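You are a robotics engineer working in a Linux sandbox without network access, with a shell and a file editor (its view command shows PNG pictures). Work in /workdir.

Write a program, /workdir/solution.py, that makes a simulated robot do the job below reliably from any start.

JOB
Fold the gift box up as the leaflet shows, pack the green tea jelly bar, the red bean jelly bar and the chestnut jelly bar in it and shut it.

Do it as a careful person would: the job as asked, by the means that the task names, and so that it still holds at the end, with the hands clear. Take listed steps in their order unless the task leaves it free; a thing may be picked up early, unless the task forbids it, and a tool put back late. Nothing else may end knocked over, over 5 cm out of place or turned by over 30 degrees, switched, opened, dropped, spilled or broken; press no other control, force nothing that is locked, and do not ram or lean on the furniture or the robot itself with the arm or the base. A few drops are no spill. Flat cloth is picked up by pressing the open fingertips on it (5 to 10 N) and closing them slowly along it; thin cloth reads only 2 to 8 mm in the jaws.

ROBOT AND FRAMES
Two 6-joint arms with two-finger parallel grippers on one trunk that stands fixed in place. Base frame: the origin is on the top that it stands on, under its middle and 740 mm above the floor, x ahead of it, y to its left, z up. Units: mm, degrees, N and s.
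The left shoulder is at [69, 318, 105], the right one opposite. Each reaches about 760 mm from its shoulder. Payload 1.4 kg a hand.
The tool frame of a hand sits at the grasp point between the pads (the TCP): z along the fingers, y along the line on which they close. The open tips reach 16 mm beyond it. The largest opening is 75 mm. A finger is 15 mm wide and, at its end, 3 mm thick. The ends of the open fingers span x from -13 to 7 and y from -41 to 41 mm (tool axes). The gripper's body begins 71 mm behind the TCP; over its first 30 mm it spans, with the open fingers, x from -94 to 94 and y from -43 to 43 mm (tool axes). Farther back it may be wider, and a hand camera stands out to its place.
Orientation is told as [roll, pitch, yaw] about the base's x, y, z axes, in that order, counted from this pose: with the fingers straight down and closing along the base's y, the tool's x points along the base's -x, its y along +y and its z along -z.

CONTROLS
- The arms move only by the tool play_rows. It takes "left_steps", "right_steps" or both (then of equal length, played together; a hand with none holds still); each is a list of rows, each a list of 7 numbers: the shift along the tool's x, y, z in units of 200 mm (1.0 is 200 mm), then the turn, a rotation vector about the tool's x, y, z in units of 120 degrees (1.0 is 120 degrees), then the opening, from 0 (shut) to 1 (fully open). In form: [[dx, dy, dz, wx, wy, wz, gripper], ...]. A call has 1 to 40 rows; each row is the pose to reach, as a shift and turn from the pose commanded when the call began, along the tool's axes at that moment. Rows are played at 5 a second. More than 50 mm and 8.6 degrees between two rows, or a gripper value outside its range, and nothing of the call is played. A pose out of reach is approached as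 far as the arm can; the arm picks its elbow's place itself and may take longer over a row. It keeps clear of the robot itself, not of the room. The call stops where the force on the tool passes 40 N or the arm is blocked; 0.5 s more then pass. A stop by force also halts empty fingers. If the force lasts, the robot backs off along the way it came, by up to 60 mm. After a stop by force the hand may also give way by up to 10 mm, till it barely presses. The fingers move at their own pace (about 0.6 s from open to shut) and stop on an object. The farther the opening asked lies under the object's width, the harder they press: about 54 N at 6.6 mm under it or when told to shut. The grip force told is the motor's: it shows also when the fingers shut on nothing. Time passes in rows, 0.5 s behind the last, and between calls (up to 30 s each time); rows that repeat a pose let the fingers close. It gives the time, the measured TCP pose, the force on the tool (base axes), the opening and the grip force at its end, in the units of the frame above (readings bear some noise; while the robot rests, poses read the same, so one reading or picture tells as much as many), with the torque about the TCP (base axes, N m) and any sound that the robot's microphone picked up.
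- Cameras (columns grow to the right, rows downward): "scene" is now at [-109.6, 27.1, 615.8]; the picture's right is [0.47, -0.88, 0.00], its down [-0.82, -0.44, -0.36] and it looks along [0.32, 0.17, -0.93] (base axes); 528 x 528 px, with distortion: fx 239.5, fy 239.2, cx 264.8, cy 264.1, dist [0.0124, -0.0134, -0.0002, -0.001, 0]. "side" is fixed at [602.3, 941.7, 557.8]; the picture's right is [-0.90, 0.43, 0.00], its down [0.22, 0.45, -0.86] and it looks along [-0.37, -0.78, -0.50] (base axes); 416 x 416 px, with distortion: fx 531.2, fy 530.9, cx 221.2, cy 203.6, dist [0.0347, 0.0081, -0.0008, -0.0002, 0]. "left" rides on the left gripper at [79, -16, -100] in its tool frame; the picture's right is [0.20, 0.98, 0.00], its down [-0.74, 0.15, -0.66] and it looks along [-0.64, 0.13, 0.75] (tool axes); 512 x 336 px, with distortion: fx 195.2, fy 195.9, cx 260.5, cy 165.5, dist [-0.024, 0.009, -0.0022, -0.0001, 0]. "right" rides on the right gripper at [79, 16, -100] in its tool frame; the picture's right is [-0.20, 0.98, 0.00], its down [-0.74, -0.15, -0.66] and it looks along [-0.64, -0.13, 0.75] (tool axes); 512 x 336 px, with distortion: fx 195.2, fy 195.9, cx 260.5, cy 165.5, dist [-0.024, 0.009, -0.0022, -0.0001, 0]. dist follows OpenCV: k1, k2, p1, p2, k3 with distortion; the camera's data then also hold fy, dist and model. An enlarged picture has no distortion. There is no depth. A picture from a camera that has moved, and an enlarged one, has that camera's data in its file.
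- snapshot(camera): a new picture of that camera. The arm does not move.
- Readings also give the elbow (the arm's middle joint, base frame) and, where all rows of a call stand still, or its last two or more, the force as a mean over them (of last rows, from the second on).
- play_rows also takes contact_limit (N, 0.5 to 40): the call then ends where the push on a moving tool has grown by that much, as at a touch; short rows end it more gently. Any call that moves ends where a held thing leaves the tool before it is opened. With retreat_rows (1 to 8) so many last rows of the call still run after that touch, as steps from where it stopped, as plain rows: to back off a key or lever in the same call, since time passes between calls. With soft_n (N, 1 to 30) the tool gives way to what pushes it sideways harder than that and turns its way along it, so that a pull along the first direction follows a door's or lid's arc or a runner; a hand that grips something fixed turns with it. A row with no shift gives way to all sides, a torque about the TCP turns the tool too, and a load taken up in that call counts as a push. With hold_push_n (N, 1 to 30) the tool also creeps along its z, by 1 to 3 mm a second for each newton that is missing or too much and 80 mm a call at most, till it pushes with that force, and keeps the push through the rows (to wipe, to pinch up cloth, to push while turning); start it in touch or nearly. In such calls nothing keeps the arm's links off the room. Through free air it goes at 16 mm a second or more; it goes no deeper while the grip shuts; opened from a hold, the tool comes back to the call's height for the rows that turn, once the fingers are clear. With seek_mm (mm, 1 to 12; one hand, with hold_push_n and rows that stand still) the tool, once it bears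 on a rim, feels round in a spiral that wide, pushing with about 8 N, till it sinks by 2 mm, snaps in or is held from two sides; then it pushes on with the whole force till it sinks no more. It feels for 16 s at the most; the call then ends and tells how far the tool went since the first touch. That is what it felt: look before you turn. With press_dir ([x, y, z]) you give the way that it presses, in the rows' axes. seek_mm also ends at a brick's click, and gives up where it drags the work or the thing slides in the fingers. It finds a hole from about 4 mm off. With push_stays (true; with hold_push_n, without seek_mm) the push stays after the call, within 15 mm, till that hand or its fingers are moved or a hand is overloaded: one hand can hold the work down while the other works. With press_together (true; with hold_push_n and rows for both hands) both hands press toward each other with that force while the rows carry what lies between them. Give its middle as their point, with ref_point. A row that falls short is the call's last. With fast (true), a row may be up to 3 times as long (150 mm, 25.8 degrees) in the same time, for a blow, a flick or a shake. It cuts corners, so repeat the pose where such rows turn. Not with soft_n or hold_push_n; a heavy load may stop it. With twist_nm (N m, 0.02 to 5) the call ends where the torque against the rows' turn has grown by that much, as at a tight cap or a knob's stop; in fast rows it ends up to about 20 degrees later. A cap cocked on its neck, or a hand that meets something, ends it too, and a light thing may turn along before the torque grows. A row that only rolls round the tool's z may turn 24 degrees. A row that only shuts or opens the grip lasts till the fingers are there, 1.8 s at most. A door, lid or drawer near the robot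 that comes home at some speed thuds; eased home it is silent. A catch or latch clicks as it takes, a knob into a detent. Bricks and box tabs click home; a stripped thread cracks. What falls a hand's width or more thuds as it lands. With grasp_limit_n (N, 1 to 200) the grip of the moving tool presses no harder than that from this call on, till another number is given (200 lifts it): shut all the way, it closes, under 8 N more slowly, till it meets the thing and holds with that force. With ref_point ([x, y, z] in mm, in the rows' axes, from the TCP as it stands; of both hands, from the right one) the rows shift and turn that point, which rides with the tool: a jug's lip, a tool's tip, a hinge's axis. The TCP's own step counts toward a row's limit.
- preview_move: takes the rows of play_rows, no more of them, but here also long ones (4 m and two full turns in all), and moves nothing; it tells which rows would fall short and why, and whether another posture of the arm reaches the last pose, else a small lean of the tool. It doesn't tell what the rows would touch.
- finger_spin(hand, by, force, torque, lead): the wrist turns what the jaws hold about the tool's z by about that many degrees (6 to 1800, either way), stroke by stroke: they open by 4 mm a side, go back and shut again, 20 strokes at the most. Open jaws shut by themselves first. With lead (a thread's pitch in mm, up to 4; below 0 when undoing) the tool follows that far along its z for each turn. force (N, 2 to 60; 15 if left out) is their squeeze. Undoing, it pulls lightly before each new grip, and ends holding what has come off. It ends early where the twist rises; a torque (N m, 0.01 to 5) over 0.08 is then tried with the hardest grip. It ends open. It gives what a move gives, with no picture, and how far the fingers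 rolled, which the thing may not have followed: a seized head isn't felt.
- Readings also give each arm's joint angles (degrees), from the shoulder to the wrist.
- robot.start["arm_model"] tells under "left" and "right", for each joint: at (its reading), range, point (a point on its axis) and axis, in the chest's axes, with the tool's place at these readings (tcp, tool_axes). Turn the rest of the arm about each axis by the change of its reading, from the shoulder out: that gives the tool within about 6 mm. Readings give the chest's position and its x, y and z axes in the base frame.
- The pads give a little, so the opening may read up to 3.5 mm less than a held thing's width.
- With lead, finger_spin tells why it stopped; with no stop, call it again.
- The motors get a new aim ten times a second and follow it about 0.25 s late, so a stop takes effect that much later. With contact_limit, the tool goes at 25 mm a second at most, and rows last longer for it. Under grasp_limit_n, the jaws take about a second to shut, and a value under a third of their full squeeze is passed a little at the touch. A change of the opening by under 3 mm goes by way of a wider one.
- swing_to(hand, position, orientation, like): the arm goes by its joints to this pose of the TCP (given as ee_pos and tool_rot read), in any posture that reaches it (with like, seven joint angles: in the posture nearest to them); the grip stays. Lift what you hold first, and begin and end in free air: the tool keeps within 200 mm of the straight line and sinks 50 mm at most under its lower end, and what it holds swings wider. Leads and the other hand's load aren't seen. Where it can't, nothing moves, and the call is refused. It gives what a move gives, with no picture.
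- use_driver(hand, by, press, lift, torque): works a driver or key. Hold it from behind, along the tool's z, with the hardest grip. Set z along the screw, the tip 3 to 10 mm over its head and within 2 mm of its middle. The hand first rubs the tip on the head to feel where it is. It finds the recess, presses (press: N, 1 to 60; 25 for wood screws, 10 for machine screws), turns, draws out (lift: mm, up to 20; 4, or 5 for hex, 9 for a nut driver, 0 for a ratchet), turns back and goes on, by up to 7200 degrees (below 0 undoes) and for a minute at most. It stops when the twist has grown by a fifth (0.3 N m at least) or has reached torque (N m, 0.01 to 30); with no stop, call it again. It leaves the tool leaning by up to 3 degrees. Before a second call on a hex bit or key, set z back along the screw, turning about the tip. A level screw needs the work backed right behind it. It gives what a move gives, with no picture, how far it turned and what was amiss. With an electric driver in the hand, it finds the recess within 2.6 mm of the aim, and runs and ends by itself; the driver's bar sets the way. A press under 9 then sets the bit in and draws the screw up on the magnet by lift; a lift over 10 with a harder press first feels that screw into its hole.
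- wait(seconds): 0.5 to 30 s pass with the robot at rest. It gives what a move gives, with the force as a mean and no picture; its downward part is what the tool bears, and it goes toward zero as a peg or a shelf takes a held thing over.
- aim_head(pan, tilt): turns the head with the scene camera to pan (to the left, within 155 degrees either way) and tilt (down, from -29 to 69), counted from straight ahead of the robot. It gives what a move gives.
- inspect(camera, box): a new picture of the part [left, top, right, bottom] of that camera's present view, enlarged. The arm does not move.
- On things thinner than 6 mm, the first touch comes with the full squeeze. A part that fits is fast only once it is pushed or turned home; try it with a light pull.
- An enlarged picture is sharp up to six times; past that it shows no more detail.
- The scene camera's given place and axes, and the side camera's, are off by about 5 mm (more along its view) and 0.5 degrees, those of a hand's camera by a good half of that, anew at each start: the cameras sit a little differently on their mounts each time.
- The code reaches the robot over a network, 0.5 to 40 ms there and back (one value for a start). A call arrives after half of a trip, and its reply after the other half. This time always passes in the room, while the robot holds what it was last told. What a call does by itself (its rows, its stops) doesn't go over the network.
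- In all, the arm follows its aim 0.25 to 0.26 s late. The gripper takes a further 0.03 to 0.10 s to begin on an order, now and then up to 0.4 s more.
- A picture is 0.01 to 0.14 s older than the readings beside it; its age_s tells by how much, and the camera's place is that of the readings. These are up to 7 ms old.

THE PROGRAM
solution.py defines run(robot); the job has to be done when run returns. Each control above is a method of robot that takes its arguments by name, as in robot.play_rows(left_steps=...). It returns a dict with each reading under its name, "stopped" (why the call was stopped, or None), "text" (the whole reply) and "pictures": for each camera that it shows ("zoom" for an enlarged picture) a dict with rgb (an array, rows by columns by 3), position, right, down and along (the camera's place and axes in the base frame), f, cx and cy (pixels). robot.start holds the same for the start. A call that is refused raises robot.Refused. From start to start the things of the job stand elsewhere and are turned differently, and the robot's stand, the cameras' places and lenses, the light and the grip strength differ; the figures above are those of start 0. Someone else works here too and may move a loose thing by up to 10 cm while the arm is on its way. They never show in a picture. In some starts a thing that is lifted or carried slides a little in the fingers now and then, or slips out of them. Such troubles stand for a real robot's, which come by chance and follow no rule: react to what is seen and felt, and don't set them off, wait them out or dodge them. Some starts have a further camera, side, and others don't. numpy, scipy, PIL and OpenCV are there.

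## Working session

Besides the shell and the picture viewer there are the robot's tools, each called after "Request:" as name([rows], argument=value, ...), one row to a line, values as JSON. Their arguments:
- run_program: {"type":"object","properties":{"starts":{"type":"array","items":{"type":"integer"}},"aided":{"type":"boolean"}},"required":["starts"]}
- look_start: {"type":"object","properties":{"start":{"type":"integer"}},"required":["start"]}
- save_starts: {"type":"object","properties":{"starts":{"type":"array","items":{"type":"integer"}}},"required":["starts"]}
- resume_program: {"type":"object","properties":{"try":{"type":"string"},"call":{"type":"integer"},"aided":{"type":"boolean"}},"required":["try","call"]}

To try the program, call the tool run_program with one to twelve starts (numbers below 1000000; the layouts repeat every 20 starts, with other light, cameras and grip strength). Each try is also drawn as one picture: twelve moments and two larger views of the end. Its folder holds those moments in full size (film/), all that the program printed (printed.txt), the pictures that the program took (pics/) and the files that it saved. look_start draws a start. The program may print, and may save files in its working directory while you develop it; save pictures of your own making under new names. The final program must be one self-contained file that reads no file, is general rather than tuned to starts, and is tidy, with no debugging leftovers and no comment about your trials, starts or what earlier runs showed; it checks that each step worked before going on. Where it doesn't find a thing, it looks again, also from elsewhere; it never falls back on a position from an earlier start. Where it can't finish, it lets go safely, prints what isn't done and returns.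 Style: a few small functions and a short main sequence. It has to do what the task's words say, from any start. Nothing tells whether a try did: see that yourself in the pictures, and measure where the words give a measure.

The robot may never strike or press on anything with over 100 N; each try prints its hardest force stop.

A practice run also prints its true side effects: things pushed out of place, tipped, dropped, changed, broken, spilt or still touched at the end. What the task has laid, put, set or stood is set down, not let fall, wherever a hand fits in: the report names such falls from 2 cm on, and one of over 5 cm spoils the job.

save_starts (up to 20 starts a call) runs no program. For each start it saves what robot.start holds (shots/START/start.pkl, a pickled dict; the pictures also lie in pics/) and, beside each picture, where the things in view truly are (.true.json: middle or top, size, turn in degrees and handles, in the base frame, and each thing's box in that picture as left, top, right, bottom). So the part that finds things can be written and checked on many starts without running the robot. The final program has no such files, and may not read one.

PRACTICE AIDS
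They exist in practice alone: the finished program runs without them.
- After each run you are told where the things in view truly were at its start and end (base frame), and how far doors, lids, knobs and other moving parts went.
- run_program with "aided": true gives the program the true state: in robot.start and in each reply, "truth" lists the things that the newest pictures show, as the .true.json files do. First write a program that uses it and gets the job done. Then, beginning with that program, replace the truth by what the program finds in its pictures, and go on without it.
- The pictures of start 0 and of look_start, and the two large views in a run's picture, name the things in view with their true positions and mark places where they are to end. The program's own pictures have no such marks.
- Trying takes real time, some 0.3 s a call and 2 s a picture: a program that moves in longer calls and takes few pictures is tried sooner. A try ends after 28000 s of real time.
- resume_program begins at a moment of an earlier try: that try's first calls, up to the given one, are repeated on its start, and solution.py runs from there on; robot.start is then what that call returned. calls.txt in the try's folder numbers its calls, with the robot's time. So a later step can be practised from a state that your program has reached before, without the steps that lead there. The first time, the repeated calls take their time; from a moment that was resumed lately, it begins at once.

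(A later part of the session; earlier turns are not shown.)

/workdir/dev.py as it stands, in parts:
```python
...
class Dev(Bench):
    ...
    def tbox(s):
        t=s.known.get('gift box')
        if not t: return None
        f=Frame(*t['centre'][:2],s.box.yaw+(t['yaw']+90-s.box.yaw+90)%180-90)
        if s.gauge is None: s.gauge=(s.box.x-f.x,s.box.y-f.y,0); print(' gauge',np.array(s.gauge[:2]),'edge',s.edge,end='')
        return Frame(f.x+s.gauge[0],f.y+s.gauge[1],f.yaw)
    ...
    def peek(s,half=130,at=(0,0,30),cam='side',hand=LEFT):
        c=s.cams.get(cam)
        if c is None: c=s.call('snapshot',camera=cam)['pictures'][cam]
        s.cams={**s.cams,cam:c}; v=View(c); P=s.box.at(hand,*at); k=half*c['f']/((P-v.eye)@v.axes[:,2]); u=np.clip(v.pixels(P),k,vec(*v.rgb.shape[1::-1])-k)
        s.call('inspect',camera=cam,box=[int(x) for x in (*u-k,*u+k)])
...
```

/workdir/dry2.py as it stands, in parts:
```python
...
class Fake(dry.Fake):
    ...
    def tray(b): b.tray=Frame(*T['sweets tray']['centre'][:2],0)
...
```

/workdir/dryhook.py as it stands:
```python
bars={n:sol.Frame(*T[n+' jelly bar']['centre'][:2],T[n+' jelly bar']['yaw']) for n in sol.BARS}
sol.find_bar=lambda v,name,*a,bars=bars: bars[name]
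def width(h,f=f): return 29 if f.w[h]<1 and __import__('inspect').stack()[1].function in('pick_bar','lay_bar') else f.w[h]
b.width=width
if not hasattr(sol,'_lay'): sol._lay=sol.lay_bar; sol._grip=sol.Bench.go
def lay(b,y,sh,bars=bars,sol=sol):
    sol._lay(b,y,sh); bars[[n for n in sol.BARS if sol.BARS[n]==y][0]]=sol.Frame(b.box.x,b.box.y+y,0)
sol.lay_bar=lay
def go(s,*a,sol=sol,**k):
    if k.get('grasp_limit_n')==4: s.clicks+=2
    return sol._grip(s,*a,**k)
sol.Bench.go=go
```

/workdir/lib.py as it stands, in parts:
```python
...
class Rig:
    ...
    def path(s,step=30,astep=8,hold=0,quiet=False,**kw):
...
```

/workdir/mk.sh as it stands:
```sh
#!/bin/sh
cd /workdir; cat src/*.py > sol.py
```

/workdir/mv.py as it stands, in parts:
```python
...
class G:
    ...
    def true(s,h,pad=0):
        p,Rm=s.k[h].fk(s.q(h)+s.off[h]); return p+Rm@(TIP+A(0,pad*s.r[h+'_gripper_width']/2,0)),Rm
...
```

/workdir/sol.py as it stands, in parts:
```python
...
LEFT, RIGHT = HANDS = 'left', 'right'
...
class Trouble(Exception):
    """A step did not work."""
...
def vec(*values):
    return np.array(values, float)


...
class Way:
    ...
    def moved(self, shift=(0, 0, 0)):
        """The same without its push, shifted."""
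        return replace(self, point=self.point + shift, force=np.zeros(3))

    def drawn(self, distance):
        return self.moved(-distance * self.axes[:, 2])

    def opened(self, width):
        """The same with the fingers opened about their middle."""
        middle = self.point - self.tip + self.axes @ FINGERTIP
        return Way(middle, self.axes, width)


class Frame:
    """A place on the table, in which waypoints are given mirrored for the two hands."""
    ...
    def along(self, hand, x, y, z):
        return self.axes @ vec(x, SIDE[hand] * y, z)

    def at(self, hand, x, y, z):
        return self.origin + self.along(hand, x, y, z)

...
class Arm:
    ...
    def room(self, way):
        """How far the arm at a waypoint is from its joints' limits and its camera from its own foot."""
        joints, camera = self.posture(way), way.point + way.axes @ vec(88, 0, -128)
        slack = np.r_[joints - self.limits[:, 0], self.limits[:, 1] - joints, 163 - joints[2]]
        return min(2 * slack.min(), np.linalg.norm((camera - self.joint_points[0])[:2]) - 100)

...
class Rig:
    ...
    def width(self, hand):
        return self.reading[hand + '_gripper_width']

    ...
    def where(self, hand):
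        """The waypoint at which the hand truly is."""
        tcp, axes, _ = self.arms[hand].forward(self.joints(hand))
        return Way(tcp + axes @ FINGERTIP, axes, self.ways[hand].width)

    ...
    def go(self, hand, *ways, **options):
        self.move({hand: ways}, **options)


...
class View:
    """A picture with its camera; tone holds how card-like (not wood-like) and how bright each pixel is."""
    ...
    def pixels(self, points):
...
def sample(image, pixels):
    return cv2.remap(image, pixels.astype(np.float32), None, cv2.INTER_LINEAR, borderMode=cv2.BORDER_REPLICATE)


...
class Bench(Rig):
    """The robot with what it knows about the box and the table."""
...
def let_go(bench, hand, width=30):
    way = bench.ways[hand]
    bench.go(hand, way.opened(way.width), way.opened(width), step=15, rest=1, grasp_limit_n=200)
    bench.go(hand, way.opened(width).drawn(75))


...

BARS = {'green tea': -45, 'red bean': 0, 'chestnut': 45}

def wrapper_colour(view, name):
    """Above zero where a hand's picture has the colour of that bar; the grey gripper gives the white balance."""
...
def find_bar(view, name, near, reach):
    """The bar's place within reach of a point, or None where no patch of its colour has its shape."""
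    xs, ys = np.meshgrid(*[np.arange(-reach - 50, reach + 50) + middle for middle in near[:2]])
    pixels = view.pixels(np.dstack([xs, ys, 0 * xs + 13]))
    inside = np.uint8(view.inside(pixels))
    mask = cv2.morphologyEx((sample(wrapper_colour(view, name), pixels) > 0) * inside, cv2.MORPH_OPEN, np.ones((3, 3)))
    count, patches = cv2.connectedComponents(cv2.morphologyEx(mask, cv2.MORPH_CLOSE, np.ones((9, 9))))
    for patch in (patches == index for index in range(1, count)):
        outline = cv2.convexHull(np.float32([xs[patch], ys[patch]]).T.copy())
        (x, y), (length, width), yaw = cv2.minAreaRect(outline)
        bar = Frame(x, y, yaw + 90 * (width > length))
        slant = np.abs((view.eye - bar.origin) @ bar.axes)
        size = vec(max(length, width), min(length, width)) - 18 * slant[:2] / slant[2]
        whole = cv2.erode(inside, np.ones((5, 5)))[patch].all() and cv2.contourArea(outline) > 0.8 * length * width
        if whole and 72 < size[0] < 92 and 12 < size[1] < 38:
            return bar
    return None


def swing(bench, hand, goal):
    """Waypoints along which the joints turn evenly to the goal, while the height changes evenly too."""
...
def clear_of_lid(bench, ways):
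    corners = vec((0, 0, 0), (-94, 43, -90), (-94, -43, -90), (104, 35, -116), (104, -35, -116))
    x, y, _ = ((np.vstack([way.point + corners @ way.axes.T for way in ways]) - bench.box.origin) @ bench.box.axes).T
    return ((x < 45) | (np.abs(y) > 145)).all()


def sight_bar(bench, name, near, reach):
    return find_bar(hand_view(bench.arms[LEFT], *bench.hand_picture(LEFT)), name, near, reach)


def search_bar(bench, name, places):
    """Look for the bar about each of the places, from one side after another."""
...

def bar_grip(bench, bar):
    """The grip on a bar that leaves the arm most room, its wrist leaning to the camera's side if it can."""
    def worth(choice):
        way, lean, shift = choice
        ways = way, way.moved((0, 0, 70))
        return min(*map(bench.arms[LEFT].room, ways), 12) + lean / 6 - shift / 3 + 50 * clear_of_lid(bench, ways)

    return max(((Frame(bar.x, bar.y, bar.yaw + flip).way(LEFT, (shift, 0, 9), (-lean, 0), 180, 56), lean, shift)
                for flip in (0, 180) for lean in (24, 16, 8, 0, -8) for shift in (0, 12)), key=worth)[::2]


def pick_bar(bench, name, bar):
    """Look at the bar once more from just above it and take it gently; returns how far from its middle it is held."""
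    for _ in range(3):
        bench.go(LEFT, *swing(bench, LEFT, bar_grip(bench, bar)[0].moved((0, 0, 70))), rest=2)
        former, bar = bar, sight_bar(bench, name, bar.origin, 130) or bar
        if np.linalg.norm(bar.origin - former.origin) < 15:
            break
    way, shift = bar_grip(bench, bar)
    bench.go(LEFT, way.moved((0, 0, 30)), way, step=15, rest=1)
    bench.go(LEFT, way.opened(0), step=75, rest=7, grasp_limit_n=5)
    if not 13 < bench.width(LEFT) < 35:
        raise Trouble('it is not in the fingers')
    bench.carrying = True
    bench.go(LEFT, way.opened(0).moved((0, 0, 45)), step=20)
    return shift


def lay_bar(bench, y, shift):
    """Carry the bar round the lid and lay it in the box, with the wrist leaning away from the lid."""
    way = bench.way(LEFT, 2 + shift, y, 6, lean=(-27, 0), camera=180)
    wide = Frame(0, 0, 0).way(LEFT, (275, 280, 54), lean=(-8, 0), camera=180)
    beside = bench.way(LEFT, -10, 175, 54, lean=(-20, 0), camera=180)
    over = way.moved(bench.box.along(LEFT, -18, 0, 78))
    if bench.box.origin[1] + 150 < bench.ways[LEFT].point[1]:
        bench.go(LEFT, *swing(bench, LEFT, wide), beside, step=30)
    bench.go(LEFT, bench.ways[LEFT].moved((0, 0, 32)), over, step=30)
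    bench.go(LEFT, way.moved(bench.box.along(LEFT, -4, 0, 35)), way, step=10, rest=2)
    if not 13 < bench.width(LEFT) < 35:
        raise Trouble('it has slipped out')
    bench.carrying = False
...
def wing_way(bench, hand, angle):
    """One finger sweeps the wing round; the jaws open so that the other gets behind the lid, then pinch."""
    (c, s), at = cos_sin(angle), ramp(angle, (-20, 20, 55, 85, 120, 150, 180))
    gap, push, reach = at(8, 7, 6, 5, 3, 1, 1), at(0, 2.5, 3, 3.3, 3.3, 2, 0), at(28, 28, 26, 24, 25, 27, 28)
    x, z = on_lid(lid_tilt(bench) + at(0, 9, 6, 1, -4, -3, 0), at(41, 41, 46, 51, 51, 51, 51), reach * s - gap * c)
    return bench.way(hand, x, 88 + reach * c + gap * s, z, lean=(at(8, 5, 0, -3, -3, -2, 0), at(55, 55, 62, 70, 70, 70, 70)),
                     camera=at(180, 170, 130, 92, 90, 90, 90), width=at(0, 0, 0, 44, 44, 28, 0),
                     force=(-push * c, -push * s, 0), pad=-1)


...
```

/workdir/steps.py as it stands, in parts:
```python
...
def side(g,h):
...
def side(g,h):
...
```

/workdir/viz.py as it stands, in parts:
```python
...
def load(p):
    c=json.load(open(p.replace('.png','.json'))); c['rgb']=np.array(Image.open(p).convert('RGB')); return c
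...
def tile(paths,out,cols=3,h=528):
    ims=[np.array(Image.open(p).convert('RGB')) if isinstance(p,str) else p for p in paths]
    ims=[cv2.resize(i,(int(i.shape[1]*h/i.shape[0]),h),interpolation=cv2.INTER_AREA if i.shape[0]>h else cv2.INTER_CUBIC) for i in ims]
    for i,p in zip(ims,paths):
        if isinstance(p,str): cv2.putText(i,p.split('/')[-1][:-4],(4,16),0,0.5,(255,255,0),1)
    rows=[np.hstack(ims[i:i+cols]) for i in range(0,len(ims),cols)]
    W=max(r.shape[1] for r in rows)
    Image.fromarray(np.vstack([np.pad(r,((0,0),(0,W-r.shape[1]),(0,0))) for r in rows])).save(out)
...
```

```bash
cd /workdir; head -c 3800 runs/070_start20/printed.txt | sed -E 's/ (Rlin|Rrim|Rside|Llin|Lrim|Lside|front)=[0-9]+//g'; ls runs/070_start20 runs/070_start20/film; python3 viz.py 070 3 400
```

```text
from /workdir/runs/067_start20/st_480.7.pkl 1
== 11 fold_wing (call 235, 481 s) #240 fold_wing:1042 r[ 77. 111.  90.] F[ 2. -0.  0.] box(269,-0,0|0)
 #241 fold_wing:1043 r[ 29.  91. 106.] F[-2.  0.  0.] w44 box(269,-0,0|0) Rwing=87
 #242 fold_wing:1044 r[ 50.  67. 107.] F[-0.  1.  1.] w28 box(269,-0,0|0) lid=-6 Rwing=142
 #243 fold_wing:1045 r[ 56.  65. 106.] F[-0.  6.  2.] w4 box(269,1,1|0) lid=3 Rwing=172
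 #244 fold_wing:1047 r[ 26. 162. 127.] F[1. 1. 0.] w44 box(269,1,1|0) back=87 Rwing=94
 #248 look (268,1,0) err(-1,0,-1) back=88 lid=-0 Rwing=95/94
== 12 fold_wing (call 248, 505 s) #252 fold_wing:1042 l[ 77. 117.  92.] F[2. 2. 1.] box(268,-0,0|0) Rwing=94
 #253 fold_wing:1043 l[ 30.  93. 107.] F[ 1.  2. -0.] w44 box(268,-0,0|0) Lwing=82
 #254 fold_wing:1044 l[ 52.  74. 110.] F[-0.  4.  1.] w28 box(270,-2,-2|0) Lwing=122 lid=-8
 #255 fold_wing:1045 l[ 57.  75. 112.] F[-0.  7.  4.] w3 box(273,-5,-3|0) Lwing=172 lid=8
 #256 fold_wing:1047 l[ 17. 168. 126.] F[-3. -1. -1.] w44 box(273,-5,-3|0) back=84 Lwing=94 Rwing=94
 #260 look (270,-3,-2) err(-1,1,0) back=80 lid=8 Lwing=95/94
== 13 fold_tuck (call 260, 534 s) #265 fold_tuck:1064 l[ 58.  11. 192.] F[ 2. -0.  0.] w56 box(263,-38,0|0) back=84 Lwing=94 Rwing=94
 #266 fold_tuck:1065 l[ 58.  11. 190.] F[-1.  0. -1.] w1 box(263,-38,0|0) back=84 Lwing=94 lid=7 Rwing=94
 #267 fold_tuck:1066 l[114.  13. 129.] F[-0. -1.  2.] w1 box(263,-38,0|0) back=84 Lwing=94 lid=-41 Rwing=94 tuck=132
 #268 fold_tuck:1067 l[ 76.  12. 173.] F[ 0. -2.  0.] w1 box(263,-38,0|0) back=84 Lwing=94 lid=-14 Rwing=94 tuck=73
 #269 fold_tuck:1068 l[ 75.  13. 171.] F[ 0.  0. -2.] w34 box(263,-38,0|0) back=84 Lwing=94 lid=-15 Rwing=94 tuck=73
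 #270 fold_tuck:1069 l[ 41.  42. 195.] F[-0. -0.  0.] w34 box(263,-38,0|0) back=84 Lwing=94 lid=-15 Rwing=94 tuck=73
 #274 look (262,-37,-0) err(-1,1,0) back=81 lid=-3/-15 tuck=52/73
fold_tuck: not right: ['tuck']
 #278 fold_tuck:1064 l[ 82.  14. 190.] F[-1.  1. -1.] w56 box(263,-38,0|0) back=84 Lwing=94 lid=-15 Rwing=94 tuck=73
 #279 fold_tuck:1065 l[ 82.  14. 189.] F[-0.  1.  0.] box(263,-38,0|0) back=84 Lwing=94 lid=-15 Rwing=94 tuck=73
 #280 fold_tuck:1066 l[116.  15. 133.] F[-0.  0.  2.] box(263,-38,0|0) back=84 Lwing=94 lid=-47 Rwing=94 tuck=131
 #281 fold_tuck:1067 l[ 76.  14. 172.] F[-0.  1. -1.] box(263,-38,0|0) back=84 Lwing=94 lid=-17 Rwing=94 tuck=88
 #282 fold_tuck:1068 l[ 76.  13. 175.] F[ 0. -1.  2.] w34 box(263,-38,0|0) back=84 Lwing=94 lid=-13 Rwing=94 tuck=112
 #283 fold_tuck:1069 l[ 45.  44. 198.] F[ 0. -0. -1.] w34 box(263,-38,0|0) back=84 Lwing=94 lid=-18 Rwing=94 tuck=76
 #287 look (262,-37,-0) err(-1,1,0) back=86 lid=-20/-18 tuck=76/76
== 14 shut_lid (call 287, 600 s) #291 shut_lid:1094 l[ 83.   8. 201.] F[-3.  3. -1.] w56 box(2runs/070_start20:
calls.txt
film
film.png
look248.pkl
look260.pkl
look274.pkl
look287.pkl
look302.pkl
pics
printed.txt
sol_used.py
solution.py
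st_480.7.pkl
st_505.4.pkl
st_533.5.pkl
st_599.5.pkl
st_645.2.pkl

runs/070_start20/film:
00_481s.png
01_512s.png
02_512s.png
03_541s.png
04_541s.png
05_576s.png
06_576s.png
07_610s.png
08_610s.png
09_642s.png
10_642s.png
11_645s.png
runs/070_start20 6
```

View /workdir/tmp/a.png

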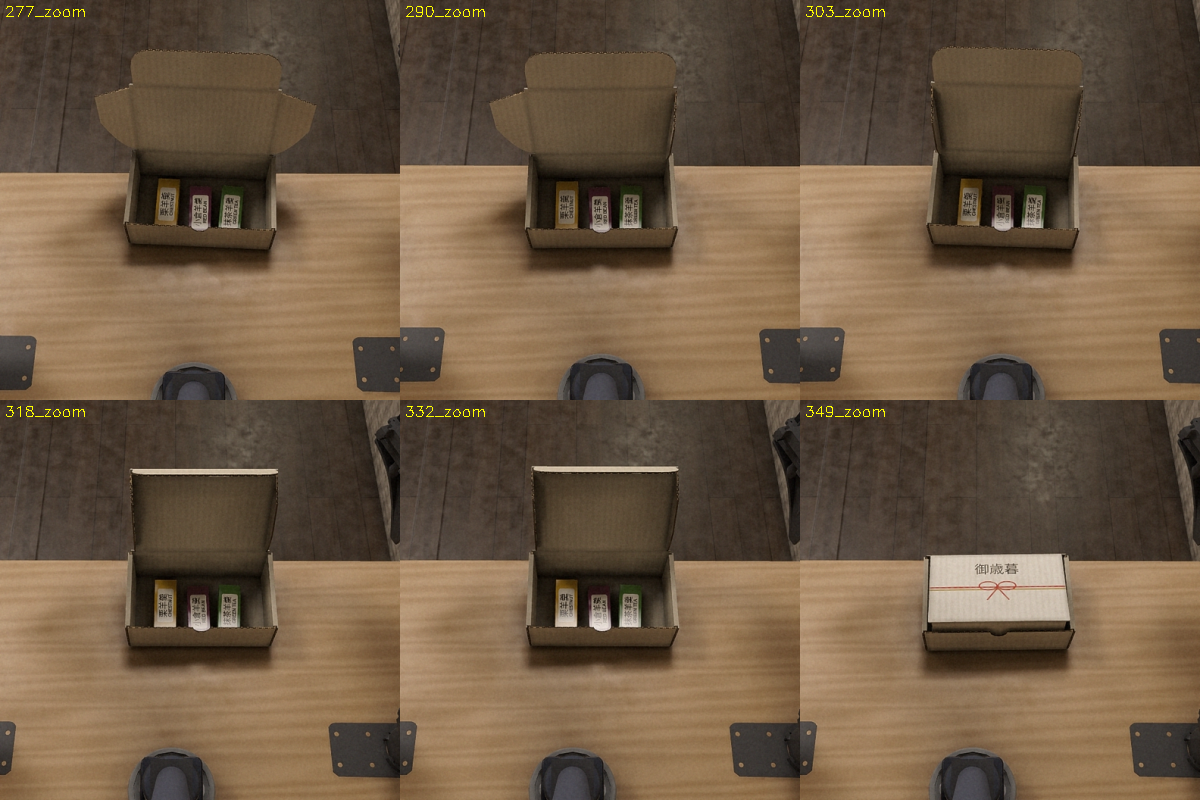

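```bash
cd /workdir; cat > solution.py <<'E'
import sys; sys.path.insert(0,'/workdir')
import dev, sol
from sol import *
_rep=dev.Dev.rep
def rep(s,tag,*hands):
    t=s.tbox(); B=[(t.axes.T@(vec(*v['centre'])+s.gauge-t.origin)).round() for n,v in s.fresh.items() if 'green' in n]
    w=s.where(LEFT)
    print(f' #{s.n}',tag,(t.axes.T@(w.point-t.origin)).round(),'ax',(t.axes.T@w.axes[:,2]*100).round(),'F',np.round(s.reading['left_force']),f'w{s.width(LEFT):.0f} box({t.x:.0f},{t.y:.0f},{t.yaw:.0f})',B,[v.get('tilt') for n,v in s.fresh.items() if 'green' in n],[f"{n}={s.fresh[n]['now']:.0f}" for n in('lid','back') if n in s.fresh])
dev.Dev.rep=rep
def lay(b):
    bar=search_bar(b,'green tea',[b.tray.origin]); shift=pick_bar(b,'green tea',bar); print('shift',shift); y=-45; bench=b
    way = bench.way(LEFT, 2 + shift, y, 6, lean=(-27, 0), camera=180)
    wide = Frame(0, 0, 0).way(LEFT, (275, 280, 54), lean=(-8, 0), camera=180)
    beside = bench.way(LEFT, -10, 175, 54, lean=(-20, 0), camera=180)
    over = way.moved(bench.box.along(LEFT, -18, 0, 78))
    bench.go(LEFT, *swing(bench, LEFT, wide), beside, step=30)
    bench.go(LEFT, bench.ways[LEFT].moved((0, 0, 32)), over, step=30); b.peek(130,(0,0,80))
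    bench.go(LEFT, way.moved(bench.box.along(LEFT, -4, 0, 35)), step=10, rest=2); b.peek(130,(0,0,80))
    bench.go(LEFT, way, step=10, rest=2); b.peek(130,(0,0,80))
    bench.carrying = False
    bench.go(LEFT, way.opened(38), step=75, rest=3, grasp_limit_n=200)
    bench.go(LEFT, way.opened(38).drawn(30), over.opened(38))
def run(robot):
    dev.run(robot,steps=[None]*8+[lay],source='067*',verbose=('lay','pick_bar'))
E
```

```text
(no output)
```

Request:
resume_program(try="067_start20", call=173, aided=true)

```text
start 20: the program ran to its end; ended at 387 s after 17 calls; force stops 0; side effects: none; picture: runs/071_start20/film.png
truly, at the start (base frame, mm): gift box middle [205.0, 98.0, 1.0], turned 85.0 degrees; green tea jelly bar middle [217.0, 413.0, 13.0], turned 3.0 degrees; gift box inside top [201.0, 98.0, 2.0], turned 85.0 degrees; red bean jelly bar middle [217.0, 485.0, 13.0], turned -4.0 degrees; chestnut jelly bar middle [217.0, 557.0, 13.0], turned 2.0 degrees; sweets tray middle [217.0, 485.0, 6.0], turned 0.0 degrees; gift box left front ear middle [275.0, -26.0, 1.0], turned to -0.0 degrees (shut 90.0, open 0.0); gift box left inner wall middle [190.0, -80.0, 1.0], turned to 0.0 degrees (shut 90.0, open 0.0); gift box left wall top middle [192.0, -52.0, 1.0], turned to 0.0 degrees (shut 90.0, open 0.0); gift box left outer wall middle [195.0, -24.0, 1.0], turned to -0.0 degrees (shut 90.0, open 0.0); gift box right inner wall middle [221.0, 275.0, 1.0], turned to 0.0 degrees (shut 90.0, open 0.0); gift box right wall top middle [218.0, 248.0, 1.0], turned to 0.0 degrees (shut 90.0, open 0.0); gift box left back ear middle [115.0, -13.0, 1.0], turned to 0.0 degrees (shut 90.0, open 0.0); gift box front wall middle [287.0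, 91.0, 1.0], turned to 0.0 degrees (shut 90.0, open 0.0); gift box right outer wall middle [216.0, 219.0, 1.0], turned to 0.0 degrees (shut 90.0, open 0.0); gift box right back ear middle [135.0, 222.0, 1.0], turned to 0.0 degrees (shut 90.0, open 0.0)
truly, at the end (base frame, mm): gift box middle [275.0, -7.0, 1.0], turned -89.0 degrees; green tea jelly bar middle [263.0, -49.0, 11.0], turned -2.0 degrees; gift box inside top [279.0, -7.0, 2.0], turned -89.0 degrees; red bean jelly bar middle [217.0, 485.0, 13.0], turned -4.0 degrees; chestnut jelly bar middle [217.0, 557.0, 13.0], turned 2.0 degrees; gift box right wall top middle [276.0, -101.0, 53.0], turned to 89.8 degrees (shut 90.0, open 0.0); gift box front wall middle [218.0, -8.0, 27.0], turned to 89.1 degrees (shut 90.0, open 0.0); gift box right inner wall middle [276.0, -99.0, 28.0], turned to 90.1 degrees (shut 90.0, open 0.0); gift box right outer wall middle [276.0, -103.0, 27.0], turned to 89.5 degrees (shut 90.0, open 0.0); gift box lid middle [333.0, -6.0, 108.0], turned to 1.1 degrees (shut 90.0, open 0.0); gift box right lid wing middle [335.0, -113.0, 110.0], turned to 0.2 degrees (shut 90.0, open 0.0); gift box back wall middle [331.0, -6.0, 27.0], turned to 87.9 degrees (shut 90.0, open 0.0); gift box tuck flap middle [335.0, -6.0, 186.0], turned to 0.0 degrees (shut 90.0, open 0.0); gift box left wall top middle [273.0, 86.0, 53.0], turned to 90.4 degrees (shut 90.0, open 0.0); gift box left front ear middle [241.0, 86.0, 26.0], turned to 89.5 degrees (shut 90.0, open 0.0); gift box left inner wall middle [273.0, 84.0, 27.0], turned to 90.0 degrees (shut 90.0, open 0.0)
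truly, parts that move: gift box left front ear turns from 90 (shut) to 0 (open) degrees: -0 at the start, -0 to 90 on the way, 89.5 at the end; gift box left inner wall turns from 90 (shut) to 0 (open) degrees: 0 at the start, 0 to 98.5 on the way, 90 at the end; gift box left wall top turns from 90 (shut) to 0 (open) degrees: 0 at the start, -0.4 to 102.6 on the way, 90.4 at the end; gift box left outer wall turns from 90 (shut) to 0 (open) degrees: -0 at the start, -0 to 90.5 on the way, 89.5 at the end; gift box right inner wall turns from 90 (shut) to 0 (open) degrees: 0 at the start, 0 to 96.7 on the way, 90.1 at the end; gift box right wall top turns from 90 (shut) to 0 (open) degrees: 0 at the start, 0 to 103.6 on the way, 89.8 at the end; gift box left back ear turns from 90 (shut) to 0 (open) degrees: 0 at the start, 0 to 90 on the way, 89.5 at the end; gift box front wall turns from 90 (shut) to 0 (open) degrees: 0 at the start, 0 to 91.8 on the way, 89.1 at the end
from /workdir/runs/067_start20/st_363.1.pkl 1
== 8 lay (call 173, 363 s) #175 (217,413)err(-3,2,0) #176 pick_bar:964 [-64. 418.  77.] ax [ 27.   2. -96.] F [1. 1. 0.] w56 box(273,-5,-1) [array([-60., 416.,  13.])] [0] ['lid=1', 'back=88']
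 #177 (222,413)err(3,1,-1) #178 pick_bar:969 [-57. 418.  10.] ax [ 41.   2. -91.] F [1. 0. 0.] w56 box(273,-5,-1) [array([-60., 416.,  13.])] [0] ['lid=1', 'back=88']
 #179 pick_bar:970 [-57. 418.  10.] ax [ 41.   2. -91.] F [-0.  1.  1.] w30 box(273,-5,-1) [array([-60., 417.,  13.])] [0] ['lid=1', 'back=88']
 #180 pick_bar:974 [-59. 415.  50.] ax [ 40.   2. -92.] F [-0.  0. -2.] w30 box(273,-5,-1) [array([-62., 415.,  54.])] [1] ['lid=1', 'back=88']
shift 0
 #181 lay:16 [-12. 176.  50.] ax [ 34.  -0. -94.] F [-0.  0.  1.] w30 box(273,-5,-1) [array([-16., 176.,  53.])] [5] ['lid=1', 'back=88']
 #182 lay:17 [-17. -41.  81.] ax [ 45.   0. -89.] F [-2.  3. -2.] w30 box(273,-5,-1) [array([-21., -40.,  82.])] [2] ['lid=1', 'back=88']
 #185 lay:18 [ -6. -43.  41.] ax [ 45.   0. -89.] F [-0. -0. -0.] w30 box(273,-5,-1) [array([-12., -43.,  41.])] [18] ['lid=1', 'back=88']
 #187 lay:19 [ -6. -45.  11.] ax [ 46.  -3. -89.] F [0. 0. 2.] w30 box(278,-8,1) [array([-11., -44.,  11.])] [0] ['lid=1', 'back=88']
 #189 lay:21 [ -6. -44.  11.] ax [ 46.  -3. -89.] F [1. 0. 1.] w38 box(278,-8,1) [array([-11., -44.,  11.])] [0] ['lid=1', 'back=88']
 #190 lay:22 [-23. -42.  80.] ax [ 45.  -1. -89.] F [ 1. -2.  0.] w38 box(278,-8,1) [array([-13., -42.,  11.])] [0] ['lid=1', 'back=88']
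== end (call 190, 387 s) clicks 4
```

```bash
cd /workdir; python3 viz.py 071 3 420 '-3:'
```

```text
runs/071_start20 3
```

View /workdir/tmp/a.png

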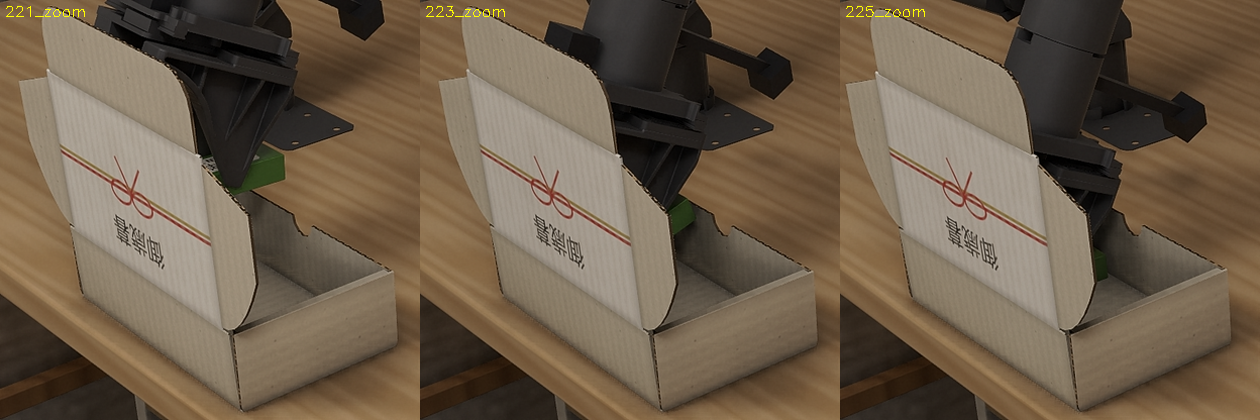

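```bash
cd /workdir; cat dry2.py; cat t30.py; ls shots | tr '\n' ' '; ls runs/0{67,71}*/bar*.pkl | wc -l
```

```text
"""dry run of sol.STEPS: python3 dry2.py start..."""
import sys,os,io,contextlib,json,glob,inspect,pickle
import numpy as np, dry, sol
from sol import *
class Fake(dry.Fake):
    def play_rows(s,**kw):
        c0=dict(s.c); n=len(kw.get('left_steps') or kw['right_steps']); worst={}; prev={h:np.zeros(7) for h in HANDS}
        for i in range(n):
            for h in HANDS:
                if kw.get(h+'_steps'):
                    r=np.array(kw[h+'_steps'][i]); p,R=c0[h]; s.c[h]=(p+R@r[:3]*200,R@turn(r[3:6]*120)); s.w[h]=r[6]*75
                    if np.linalg.norm(r[:3]-prev[h][:3])*200>50 or np.linalg.norm(turn_of(turn(prev[h][3:6]*120).T@turn(r[3:6]*120)))>8.6 or not 0<=r[6]<=1: worst['JUMP']=(0,i+1)
                    prev[h]=r; s.q[h],e=s.K[h].ik(*s.c[h],s.q[h])
                    if e>1: worst[h+'IK']=(-round(e),i)
            for k,v in dry.margins(s.K,s.q).items():
                if v<worst.get(k,(6 if k[1:3]=='J4' else 12 if k[1]=='J' else 1,))[0]: worst[k]=(round(v),i+1)
        s.t+=n*.2+.5; s.n+=1
        if worst: print(' WARN',[f'{f.function}:{f.lineno}' for f in inspect.stack()[3:7] if f.function not in('go','move','<module>','main')][:3],n,'rows',worst)
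        return s.reply()
def main(start,first=0):
    T={t['name']:t for f in glob.glob(f'/workdir/shots/{start}/pics/*.true.json') for t in json.load(open(f))['things']}; t=T['gift box']
    def find(b):
        b.move({hand: [Frame(0, 0, 0).way(hand, (350, 330, 105), camera=180)] for hand in HANDS})
        b.box=Frame(*t['centre'][:2],t['yaw']+90); b.edge=290 if start==19 else 340; b.T=T
    sol.find_card=find; sol.fit_errors=lambda *a:8; Bench.look=lambda s,e=None: s.angles.update(e or {})
    def tray(b): b.tray=Frame(*T['sweets tray']['centre'][:2],0)
    sol.find_tray=tray
    f=Fake([0,0,0],start=start); b=Bench(f)
    if os.path.exists('/workdir/dryhook.py'): exec(open('/workdir/dryhook.py').read(),dict(sol=sol,T=T,b=b,f=f,np=np))
    for st in sol.STEPS:
        try: sol.see_to(b,*st)
        except Trouble as e: print('TROUBLE',st[0].__name__,e)
        if '-t' in sys.argv: print(st[0].__name__,round(f.t))
    print('start',start,'sim s',round(f.t),'calls',f.n)
if __name__=='__main__':
    for s in sys.argv[1:]:
        if s.isdigit(): main(int(s))
import pickle,json,glob,numpy as np,cv2,viz,sys,time
from sol import *
def show(v,near=(180,480),reach=200,T=None):
    im=cv2.resize(v.rgb,None,fx=1,fy=1); out=[]; m=np.zeros_like(v.rgb)
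    for k,name in enumerate(BARS):
        find_bar.score=None; f=find_bar(v,name,near,reach); m[...,(1,2,0)[k]]=255*(wrapper_colour(v,name)>0)
        out.append(f'{name[:3]} {find_bar.score}'+(f' ({f.x-T[name].x:.0f},{f.y-T[name].y:.0f},{(f.yaw-T[name].yaw+90)%180-90:.0f})' if f and T and name in T else ''))
        if f: cv2.polylines(im,[np.int32(v.pixels(np.array([f.at(LEFT,x,y,22) for x,y in((41,15),(41,-15),(-41,-15),(-41,15))])))],True,(0,255,255),1)
    return np.hstack([im[:230],m[:230]]),out
if __name__=='__main__':
    ims=[]
    for s in (0,5,7,10,13,16,17):
        im,out=show(View(pickle.load(open(f'shots/{s}/start.pkl','rb'))['pictures']['left'])); ims.append(im); print(s,*out)
    for f in sorted(glob.glob('runs/062_start3/bar*.pkl'))[1::2]:
        d=pickle.load(open(f,'rb')); v=View(d['picture']); v.eye,v.axes=d['eye'],d['axes']; t=time.time()
        im,out=show(v,T=d['bars']); ims.append(im); print(f,*out,time.time()-t)
    viz.tile(ims,'tmp/a.png',2,210)
0 1 10 11 12 13 14 15 16 17 18 19 2 3 4 5 6 7 8 9 18
```

```bash
cd /workdir; python3 - <<'E'
p='src/e_bars.py'; s=open(p).read()
old=s[s.index("        slant = np.abs((view.eye"):s.index("    return None")]
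new="""        eye = (view.eye - bar.origin) @ bar.axes
        ends = np.outer((-0.5, 0.5), (max(length, width), min(length, width)))
        ends -= np.abs(ends - eye[:2]) * vec((-9,), (9,)) / (eye[2] - 13)
        size = ends[1] - ends[0]
        whole = cv2.erode(inside, np.ones((5, 5)))[patch].all() and cv2.contourArea(outline) > 0.8 * length * width
        if whole and 72 < size[0] < 92 and 12 < size[1] < 38:
            return Frame(*bar.at(LEFT, *ends.mean(axis=0), 0)[:2], bar.yaw)
"""
s=s.replace(old,new); open(p,'w').write(s)
E
./mk.sh; cat > t33.py <<'E'
import pickle,glob,sys,numpy as np
from sol import *
for f in sorted(glob.glob(f'runs/{sys.argv[1]}/bar*.pkl')):
    d=pickle.load(open(f,'rb')); v=View(d['picture']); v.eye,v.axes=d['eye'],d['axes']
    b=find_bar(v,d['name'],d['near'],d['reach']); t=d['bars'].get(d['name'])
    print(f[5:],d['name'][:3],(v.eye-t.origin).round() if t else '',(round(b.x-t.x,1),round(b.y-t.y,1),round((b.yaw-t.yaw+90)%180-90)) if b and t else b)
E
python3 t33.py '067*' | sed 's/np.float64//g'; cat dryhook.py
cat > t34.py <<'E'
import json,glob,pickle,numpy as np,dry2
from sol import *
for st in range(20):
    T={t['name']:t for f in glob.glob(f'/workdir/shots/{st}/pics/*.true.json') for t in json.load(open(f))['things']}
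    b=Bench(dry2.Fake([0,0,0],start=st)); b.box=Frame(270 if st!=19 else 220,0,0); out=[]
    for n in BARS:
        t=T.get(n+' jelly bar')
        if not t: continue
        w,sh=bar_grip(b,Frame(*t['centre'][:2],t['yaw'])); z=w.axes[:,2]; x=w.axes[:,0]
        out.append(f"({t['centre'][0]:.0f},{t['centre'][1]:.0f},{t['yaw']:.0f}) lean {np.degrees(np.arcsin(-x[2])):.0f} sh{sh} cam{np.degrees(np.arctan2(x[1],x[0])):.0f} r{b.arms[LEFT].room(w):.0f}")
    print(st,*out,sep=' | ')
E
python3 t34.py
```

```text
067_start20/bar175.pkl gre [-93. 173. 234.] ((-3.9), (2.7), 0)
067_start20/bar177.pkl gre [-114.  -19.  169.] ((0.4), (-0.4), -1)
067_start20/bar187.pkl gre [-162.  -16.  230.] None
067_start20/bar189.pkl gre [-30. 147. 230.] ((-1.9), (0.9), 0)
067_start20/bar193.pkl red [-91.  97. 232.] None
067_start20/bar195.pkl red [-29.  96. 231.] None
067_start20/bar197.pkl red [-152.   98.  233.] None
067_start20/bar199.pkl red [  9.  31. 233.] None
067_start20/bar201.pkl red [ 10. -32. 234.] ((-1.7), (1.3), -1)
067_start20/bar203.pkl red [-129.   -4.  155.] ((1.2), (-0.2), -1)
067_start20/bar213.pkl red [-161.  -15.  232.] None
067_start20/bar215.pkl red [-31.  90. 230.] ((-2.2), (-1.9), 2)
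067_start20/bar219.pkl che [-91.  26. 233.] ((-2.9), (1.4), -1)
067_start20/bar221.pkl che [-123.  -18.  155.] ((-0.1), (0.8), 0)
067_start20/bar231.pkl che [-163.  -17.  232.] None
067_start20/bar233.pkl che [-32.  81. 234.] ((-0.4), (0.1), 0)
bars={n:sol.Frame(*T[n+' jelly bar']['centre'][:2],T[n+' jelly bar']['yaw']) for n in sol.BARS}
sol.find_bar=lambda v,name,*a,bars=bars: bars[name]
def width(h,f=f): return 29 if f.w[h]<1 and __import__('inspect').stack()[1].function in('pick_bar','lay_bar') else f.w[h]
b.width=width
if not hasattr(sol,'_lay'): sol._lay=sol.lay_bar; sol._grip=sol.Bench.go
def lay(b,y,sh,bars=bars,sol=sol):
    sol._lay(b,y,sh); bars[[n for n in sol.BARS if sol.BARS[n]==y][0]]=sol.Frame(b.box.x,b.box.y+y,0)
sol.lay_bar=lay
def go(s,*a,sol=sol,**k):
    if k.get('grasp_limit_n')==4: s.clicks+=2
    return sol._grip(s,*a,**k)
sol.Bench.go=go
0 | (217,413,3) lean 16 sh0 cam-177 r13 | (217,485,-4) lean 24 sh0 cam176 r52 | (217,557,2) lean 24 sh0 cam-178 r78
1 | (210,605,-173) lean 24 sh0 cam-173 r93 | (215,534,-180) lean 24 sh0 cam180 r69 | (220,462,-174) lean 24 sh0 cam-174 r41
2 | (184,463,69) lean -0 sh0 cam-111 r23 | (118,493,62) lean -0 sh0 cam-118 r17 | (53,522,68) lean 24 sh0 cam-112 r14
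3 | (146,431,15) lean -8 sh0 cam-165 r15 | (130,501,8) lean 24 sh0 cam-172 r46 | (115,571,14) lean 24 sh0 cam-166 r71
4 | (100,551,-131) lean 24 sh0 cam-131 r48 | (151,501,-138) lean 24 sh0 cam-138 r13 | (203,451,-132) lean -0 sh0 cam-132 r20
5 | (242,516,176) lean 24 sh0 cam176 r68 | (233,445,169) lean 24 sh0 cam169 r45 | (224,374,175) lean -0 sh0 cam175 r12
6 | (230,565,155) lean 24 sh0 cam-25 r25 | (196,502,148) lean 24 sh0 cam-32 r33 | (161,439,154) lean 24 sh0 cam154 r40
7 | (115,468,-93) lean -8 sh0 cam-93 r11 | (187,460,-100) lean 16 sh0 cam-100 r14 | (259,452,-94) lean 24 sh0 cam-94 r53
8 | (222,370,13) lean -8 sh0 cam-167 r9 | (210,441,6) lean 24 sh0 cam-174 r28 | (198,512,12) lean 24 sh0 cam-168 r52
9 | (59,466,-95) lean -8 sh12 cam-95 r9 | (130,456,-102) lean -8 sh12 cam-102 r16 | (201,446,-96) lean 24 sh0 cam-96 r28
10 | (220,541,-174) lean 24 sh0 cam-174 r69 | (224,469,179) lean 24 sh0 cam179 r47 | (228,397,-175) lean -0 sh0 cam-175 r20
11 | (83,497,-103) lean -0 sh0 cam-103 r11 | (153,477,-110) lean -0 sh0 cam-110 r13 | (222,458,-104) lean 24 sh0 cam-104 r33
12 | (173,409,-5) lean 24 sh0 cam175 r22 | (182,480,-12) lean 24 sh0 cam168 r50 | (192,551,-6) lean 24 sh0 cam174 r76
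13 | (222,386,10) lean -8 sh0 cam-170 r19 | (213,457,3) lean 24 sh0 cam-177 r39 | (203,529,9) lean 24 sh0 cam-171 r61
14 | (184,541,121) lean 24 sh0 cam-59 r66 | (121,507,114) lean 24 sh0 cam-66 r38 | (57,474,120) lean -8 sh0 cam-60 r18
15 | (71,489,-77) lean -8 sh0 cam-77 r24 | (141,501,-84) lean 24 sh0 cam-84 r18 | (212,513,-78) lean 24 sh0 cam-78 r57
16 | (205,420,-7) lean 24 sh0 cam173 r31 | (218,491,-14) lean 24 sh0 cam166 r59 | (230,562,-8) lean 24 sh0 cam172 r87
17 | (214,406,10) lean -0 sh0 cam-170 r13 | (206,477,3) lean 24 sh0 cam-177 r45 | (198,549,9) lean 24 sh0 cam-171 r68
18 | (177,435,5) lean 24 sh0 cam-175 r24 | (175,507,-2) lean 24 sh0 cam178 r54 | (172,578,4) lean 24 sh0 cam-176 r81
19 | (192,168,97) lean 24 sh0 cam97 r16 | (120,162,90) lean -8 sh12 cam90 r0 | (49,157,96) lean -8 sh12 cam96 r-12
```

```bash
cd /workdir; python3 - <<'E'
p='src/e_bars.py'; s=open(p).read()
a=s.index("def bar_grip")
s=s[:a]+'''def bar_grip(bench, bar):
    """The waypoint, lean and shift along the bar that leave the arm room, its wrist leaning to the camera's side."""
    def worth(choice):
        way, lean, shift = choice
        ways = way, way.moved((0, 0, 70))
        return min(*map(bench.arms[LEFT].room, ways), 12) + lean / 6 - shift / 3 + 50 * clear_of_lid(bench, ways)

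    return max(((Frame(bar.x, bar.y, bar.yaw + flip).way(LEFT, (shift, 0, 9), (-lean, 0), 180, 56), lean, shift)
                for flip in (0, 180) for lean in (27, 18, 9, 0, -9) for shift in (0, 12)), key=worth)


def check_grip(bench):
    if not 13 < bench.width(LEFT) < 35:
        raise Trouble('it is not in the fingers')


def pick_bar(bench, name, bar):
    """Look at the bar once more from just above it and take it gently; returns the grip's lean and shift."""
    for _ in range(3):
        bench.go(LEFT, *swing(bench, LEFT, bar_grip(bench, bar)[0].moved((0, 0, 70))), rest=2)
        former, bar = bar, sight_bar(bench, name, bar.origin, 130) or bar
        if np.linalg.norm(bar.origin - former.origin) < 15:
            break
    way, lean, shift = bar_grip(bench, bar)
    bench.go(LEFT, way.moved((0, 0, 30)), way, step=15, rest=1)
    bench.go(LEFT, way.opened(0), step=75, rest=7, grasp_limit_n=5)
    check_grip(bench)
    bench.carrying = True
    bench.go(LEFT, way.opened(0).moved((0, 0, 42)), step=20)
    return lean, shift


def set_down(bench, way, height):
    """Lower the bar straight from that height to a waypoint and let it go."""
    bench.go(LEFT, way.moved((0, 0, height)), step=25, rest=1)
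    bench.go(LEFT, way, step=10, rest=1)
    check_grip(bench)
    bench.carrying = False
    bench.go(LEFT, way.opened(38), step=75, rest=3, grasp_limit_n=200)
    bench.go(LEFT, way.opened(38).moved((0, 0, 25)), way.opened(38).drawn(85))


def lay_bar(bench, name, bar):
    """Carry the bar round the lid and lay it in the box, clear of the tuck's place at the front wall.

    The wrist has to lean away from the lid, so a bar that was gripped otherwise is taken anew beside the box.
    """
    lean, shift = pick_bar(bench, name, bar)
    if bar.y > bench.box.y + 230:
        bench.go(LEFT, *swing(bench, LEFT, bench.way(LEFT, 5, 270, 50, lean=(-5, 0), camera=180)), step=30)
    if bar.y > bench.box.y + 150 and (lean < 18 or shift):
        beside = Frame(*bench.box.at(LEFT, 0, 200, 0)[:2], bench.box.yaw)
        set_down(bench, beside.way(LEFT, (shift, 0, 6), (-lean, 0), 180), 44)
        pick_bar(bench, name, beside)
    if bar.y > bench.box.y + 150:
        bench.go(LEFT, bench.way(LEFT, -10, 175, 50, lean=(-24, 0), camera=180), step=30)
    way = bench.way(LEFT, 8, BARS[name], 8, lean=(-31, 0), camera=180)
    bench.go(LEFT, bench.ways[LEFT].moved((0, 0, 30)), way.moved(bench.box.along(LEFT, -14, 0, 72)), step=30)
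    set_down(bench, way, 62)


def is_packed(bench, bar):
    corners = vec(*[bar.at(LEFT, x, y, 0) for x in (-41, 41) for y in (-15, 15)])
    return (np.abs((corners - bench.box.at(LEFT, 8, 0, 0)) @ bench.box.axes) < (55, 82, 1)).all()


def pack(bench, name):
    """Bring the bar to its place in the box and see that it lies there."""
    places = [bench.tray.origin]
    for _ in range(6):
        bar = search_bar(bench, name, places)
        if is_packed(bench, bar):
            return
        try:
            lay_bar(bench, name, bar)
        except Trouble as trouble:
            print(f'The {name} bar: {trouble}.')
            bench.carrying = False
            let_go(bench, LEFT, 44)
        places = [bench.ways[LEFT].point, bar.origin, bench.tray.origin]
    raise Trouble(f'the {name} bar is not in the box')
'''
open(p,'w').write(s)
p='src/f_lid.py'; s=open(p).read()
s=s.replace("at(28, 28, 26, 24, 25, 27, 28)","at(28, 28, 26, 24, 25, 25, 23)")
open(p,'w').write(s)
p='dryhook.py'; s=open(p).read()
s=s.replace("in('pick_bar','lay_bar')","in('check_grip',)")
s=s.replace("""def lay(b,y,sh,bars=bars,sol=sol):
    sol._lay(b,y,sh); bars[[n for n in sol.BARS if sol.BARS[n]==y][0]]=sol.Frame(b.box.x,b.box.y+y,0)""","""def lay(b,n,bar,bars=bars,sol=sol):
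    bars[n]=bar
    sol._lay(b,n,bar); bars[n]=sol.Frame(b.box.x+8,b.box.y+sol.BARS[n],0)""")
s=s.replace("sol.find_bar=lambda v,name,*a,bars=bars: bars[name]","sol.find_bar=lambda v,name,near,reach,bars=bars,sol=sol: bars[name] if reach>150 else None")
open(p,'w').write(s)
E
./mk.sh; time python3 dry2.py 0 2 9 14 2>&1 | cut -c1-220; cat > t35.py <<'E'
import pickle,sys,glob,numpy as np,viz,cv2
from sol import *
ims=[]
for f in sys.argv[1:]:
    d=pickle.load(open(glob.glob('runs/'+f)[0],'rb')); v=View(d['picture']); m=np.zeros_like(v.rgb)
    for k,name in enumerate(BARS): m[...,(1,2,0)[k]]=255*(wrapper_colour(v,name)>0)
    ims.append(np.hstack([v.rgb,m]))
viz.tile(ims,'tmp/a.png',1,260)
E
python3 t35.py '067*/bar187.pkl' '067*/bar193.pkl' '067*/bar233.pkl'
```

```text
start 0 sim s 476 calls 215
 WARN ['pick_bar:976'] 6 rows {'lcam': (0, 5)}
 WARN ['pick_bar:977'] 8 rows {'lcam': (0, 1)}
start 2 sim s 507 calls 230
start 9 sim s 512 calls 233
start 14 sim s 507 calls 229
real	0m14.800s
user	0m14.762s
sys	0m0.132s
```

View /workdir/tmp/a.png

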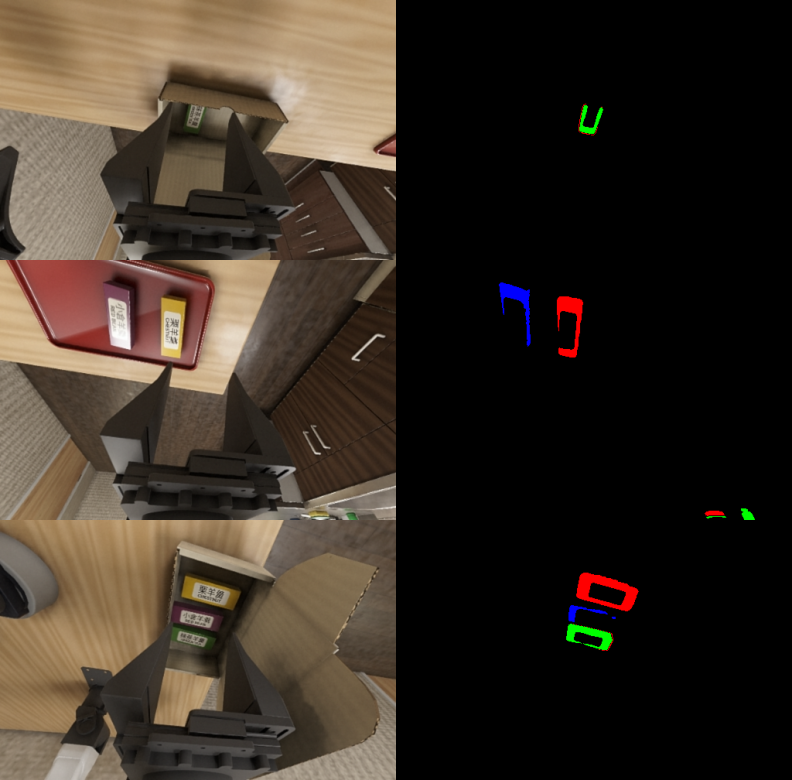

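```bash
cd /workdir; cat > t36.py <<'E'
import pickle,sys,glob,numpy as np,viz,cv2
from sol import *
ims=[]
fs=[glob.glob('runs/'+f)[0] for f in sys.argv[1:]]
for f in fs:
    d=pickle.load(open(f,'rb')); v=View(d['picture']); v.eye,v.axes=d['eye'],d['axes']; t=d['bars']['red bean']
    xs,ys=np.meshgrid(np.arange(-80,80,.5),np.arange(-70,70,.5)); px=v.pixels(np.dstack([xs+t.x,ys+t.y,0*xs+13]))
    c=sample(wrapper_colour(v,'red bean'),px); m=np.zeros(c.shape+(3,),np.uint8)
    for lv,col in((-.12,(60,0,0)),(-.08,(160,0,0)),(-.04,(200,200,0)),(0,(0,200,0)),(.06,(255,255,255))): m[c>lv]=col
    ims.append(np.vstack([sample(v.rgb,px),m]))
viz.tile(ims,'tmp/a.png',6,400)
E
ls runs/*/bar*.pkl | cut -d/ -f2 | uniq -c; python3 t36.py '067*/bar193.pkl' '067*/bar197.pkl' '067*/bar199.pkl' '067*/bar201.pkl' '067*/bar215.pkl' '067*/bar233.pkl'
```

```text
      6 062_start3
     16 067_start20
      2 071_start20
```

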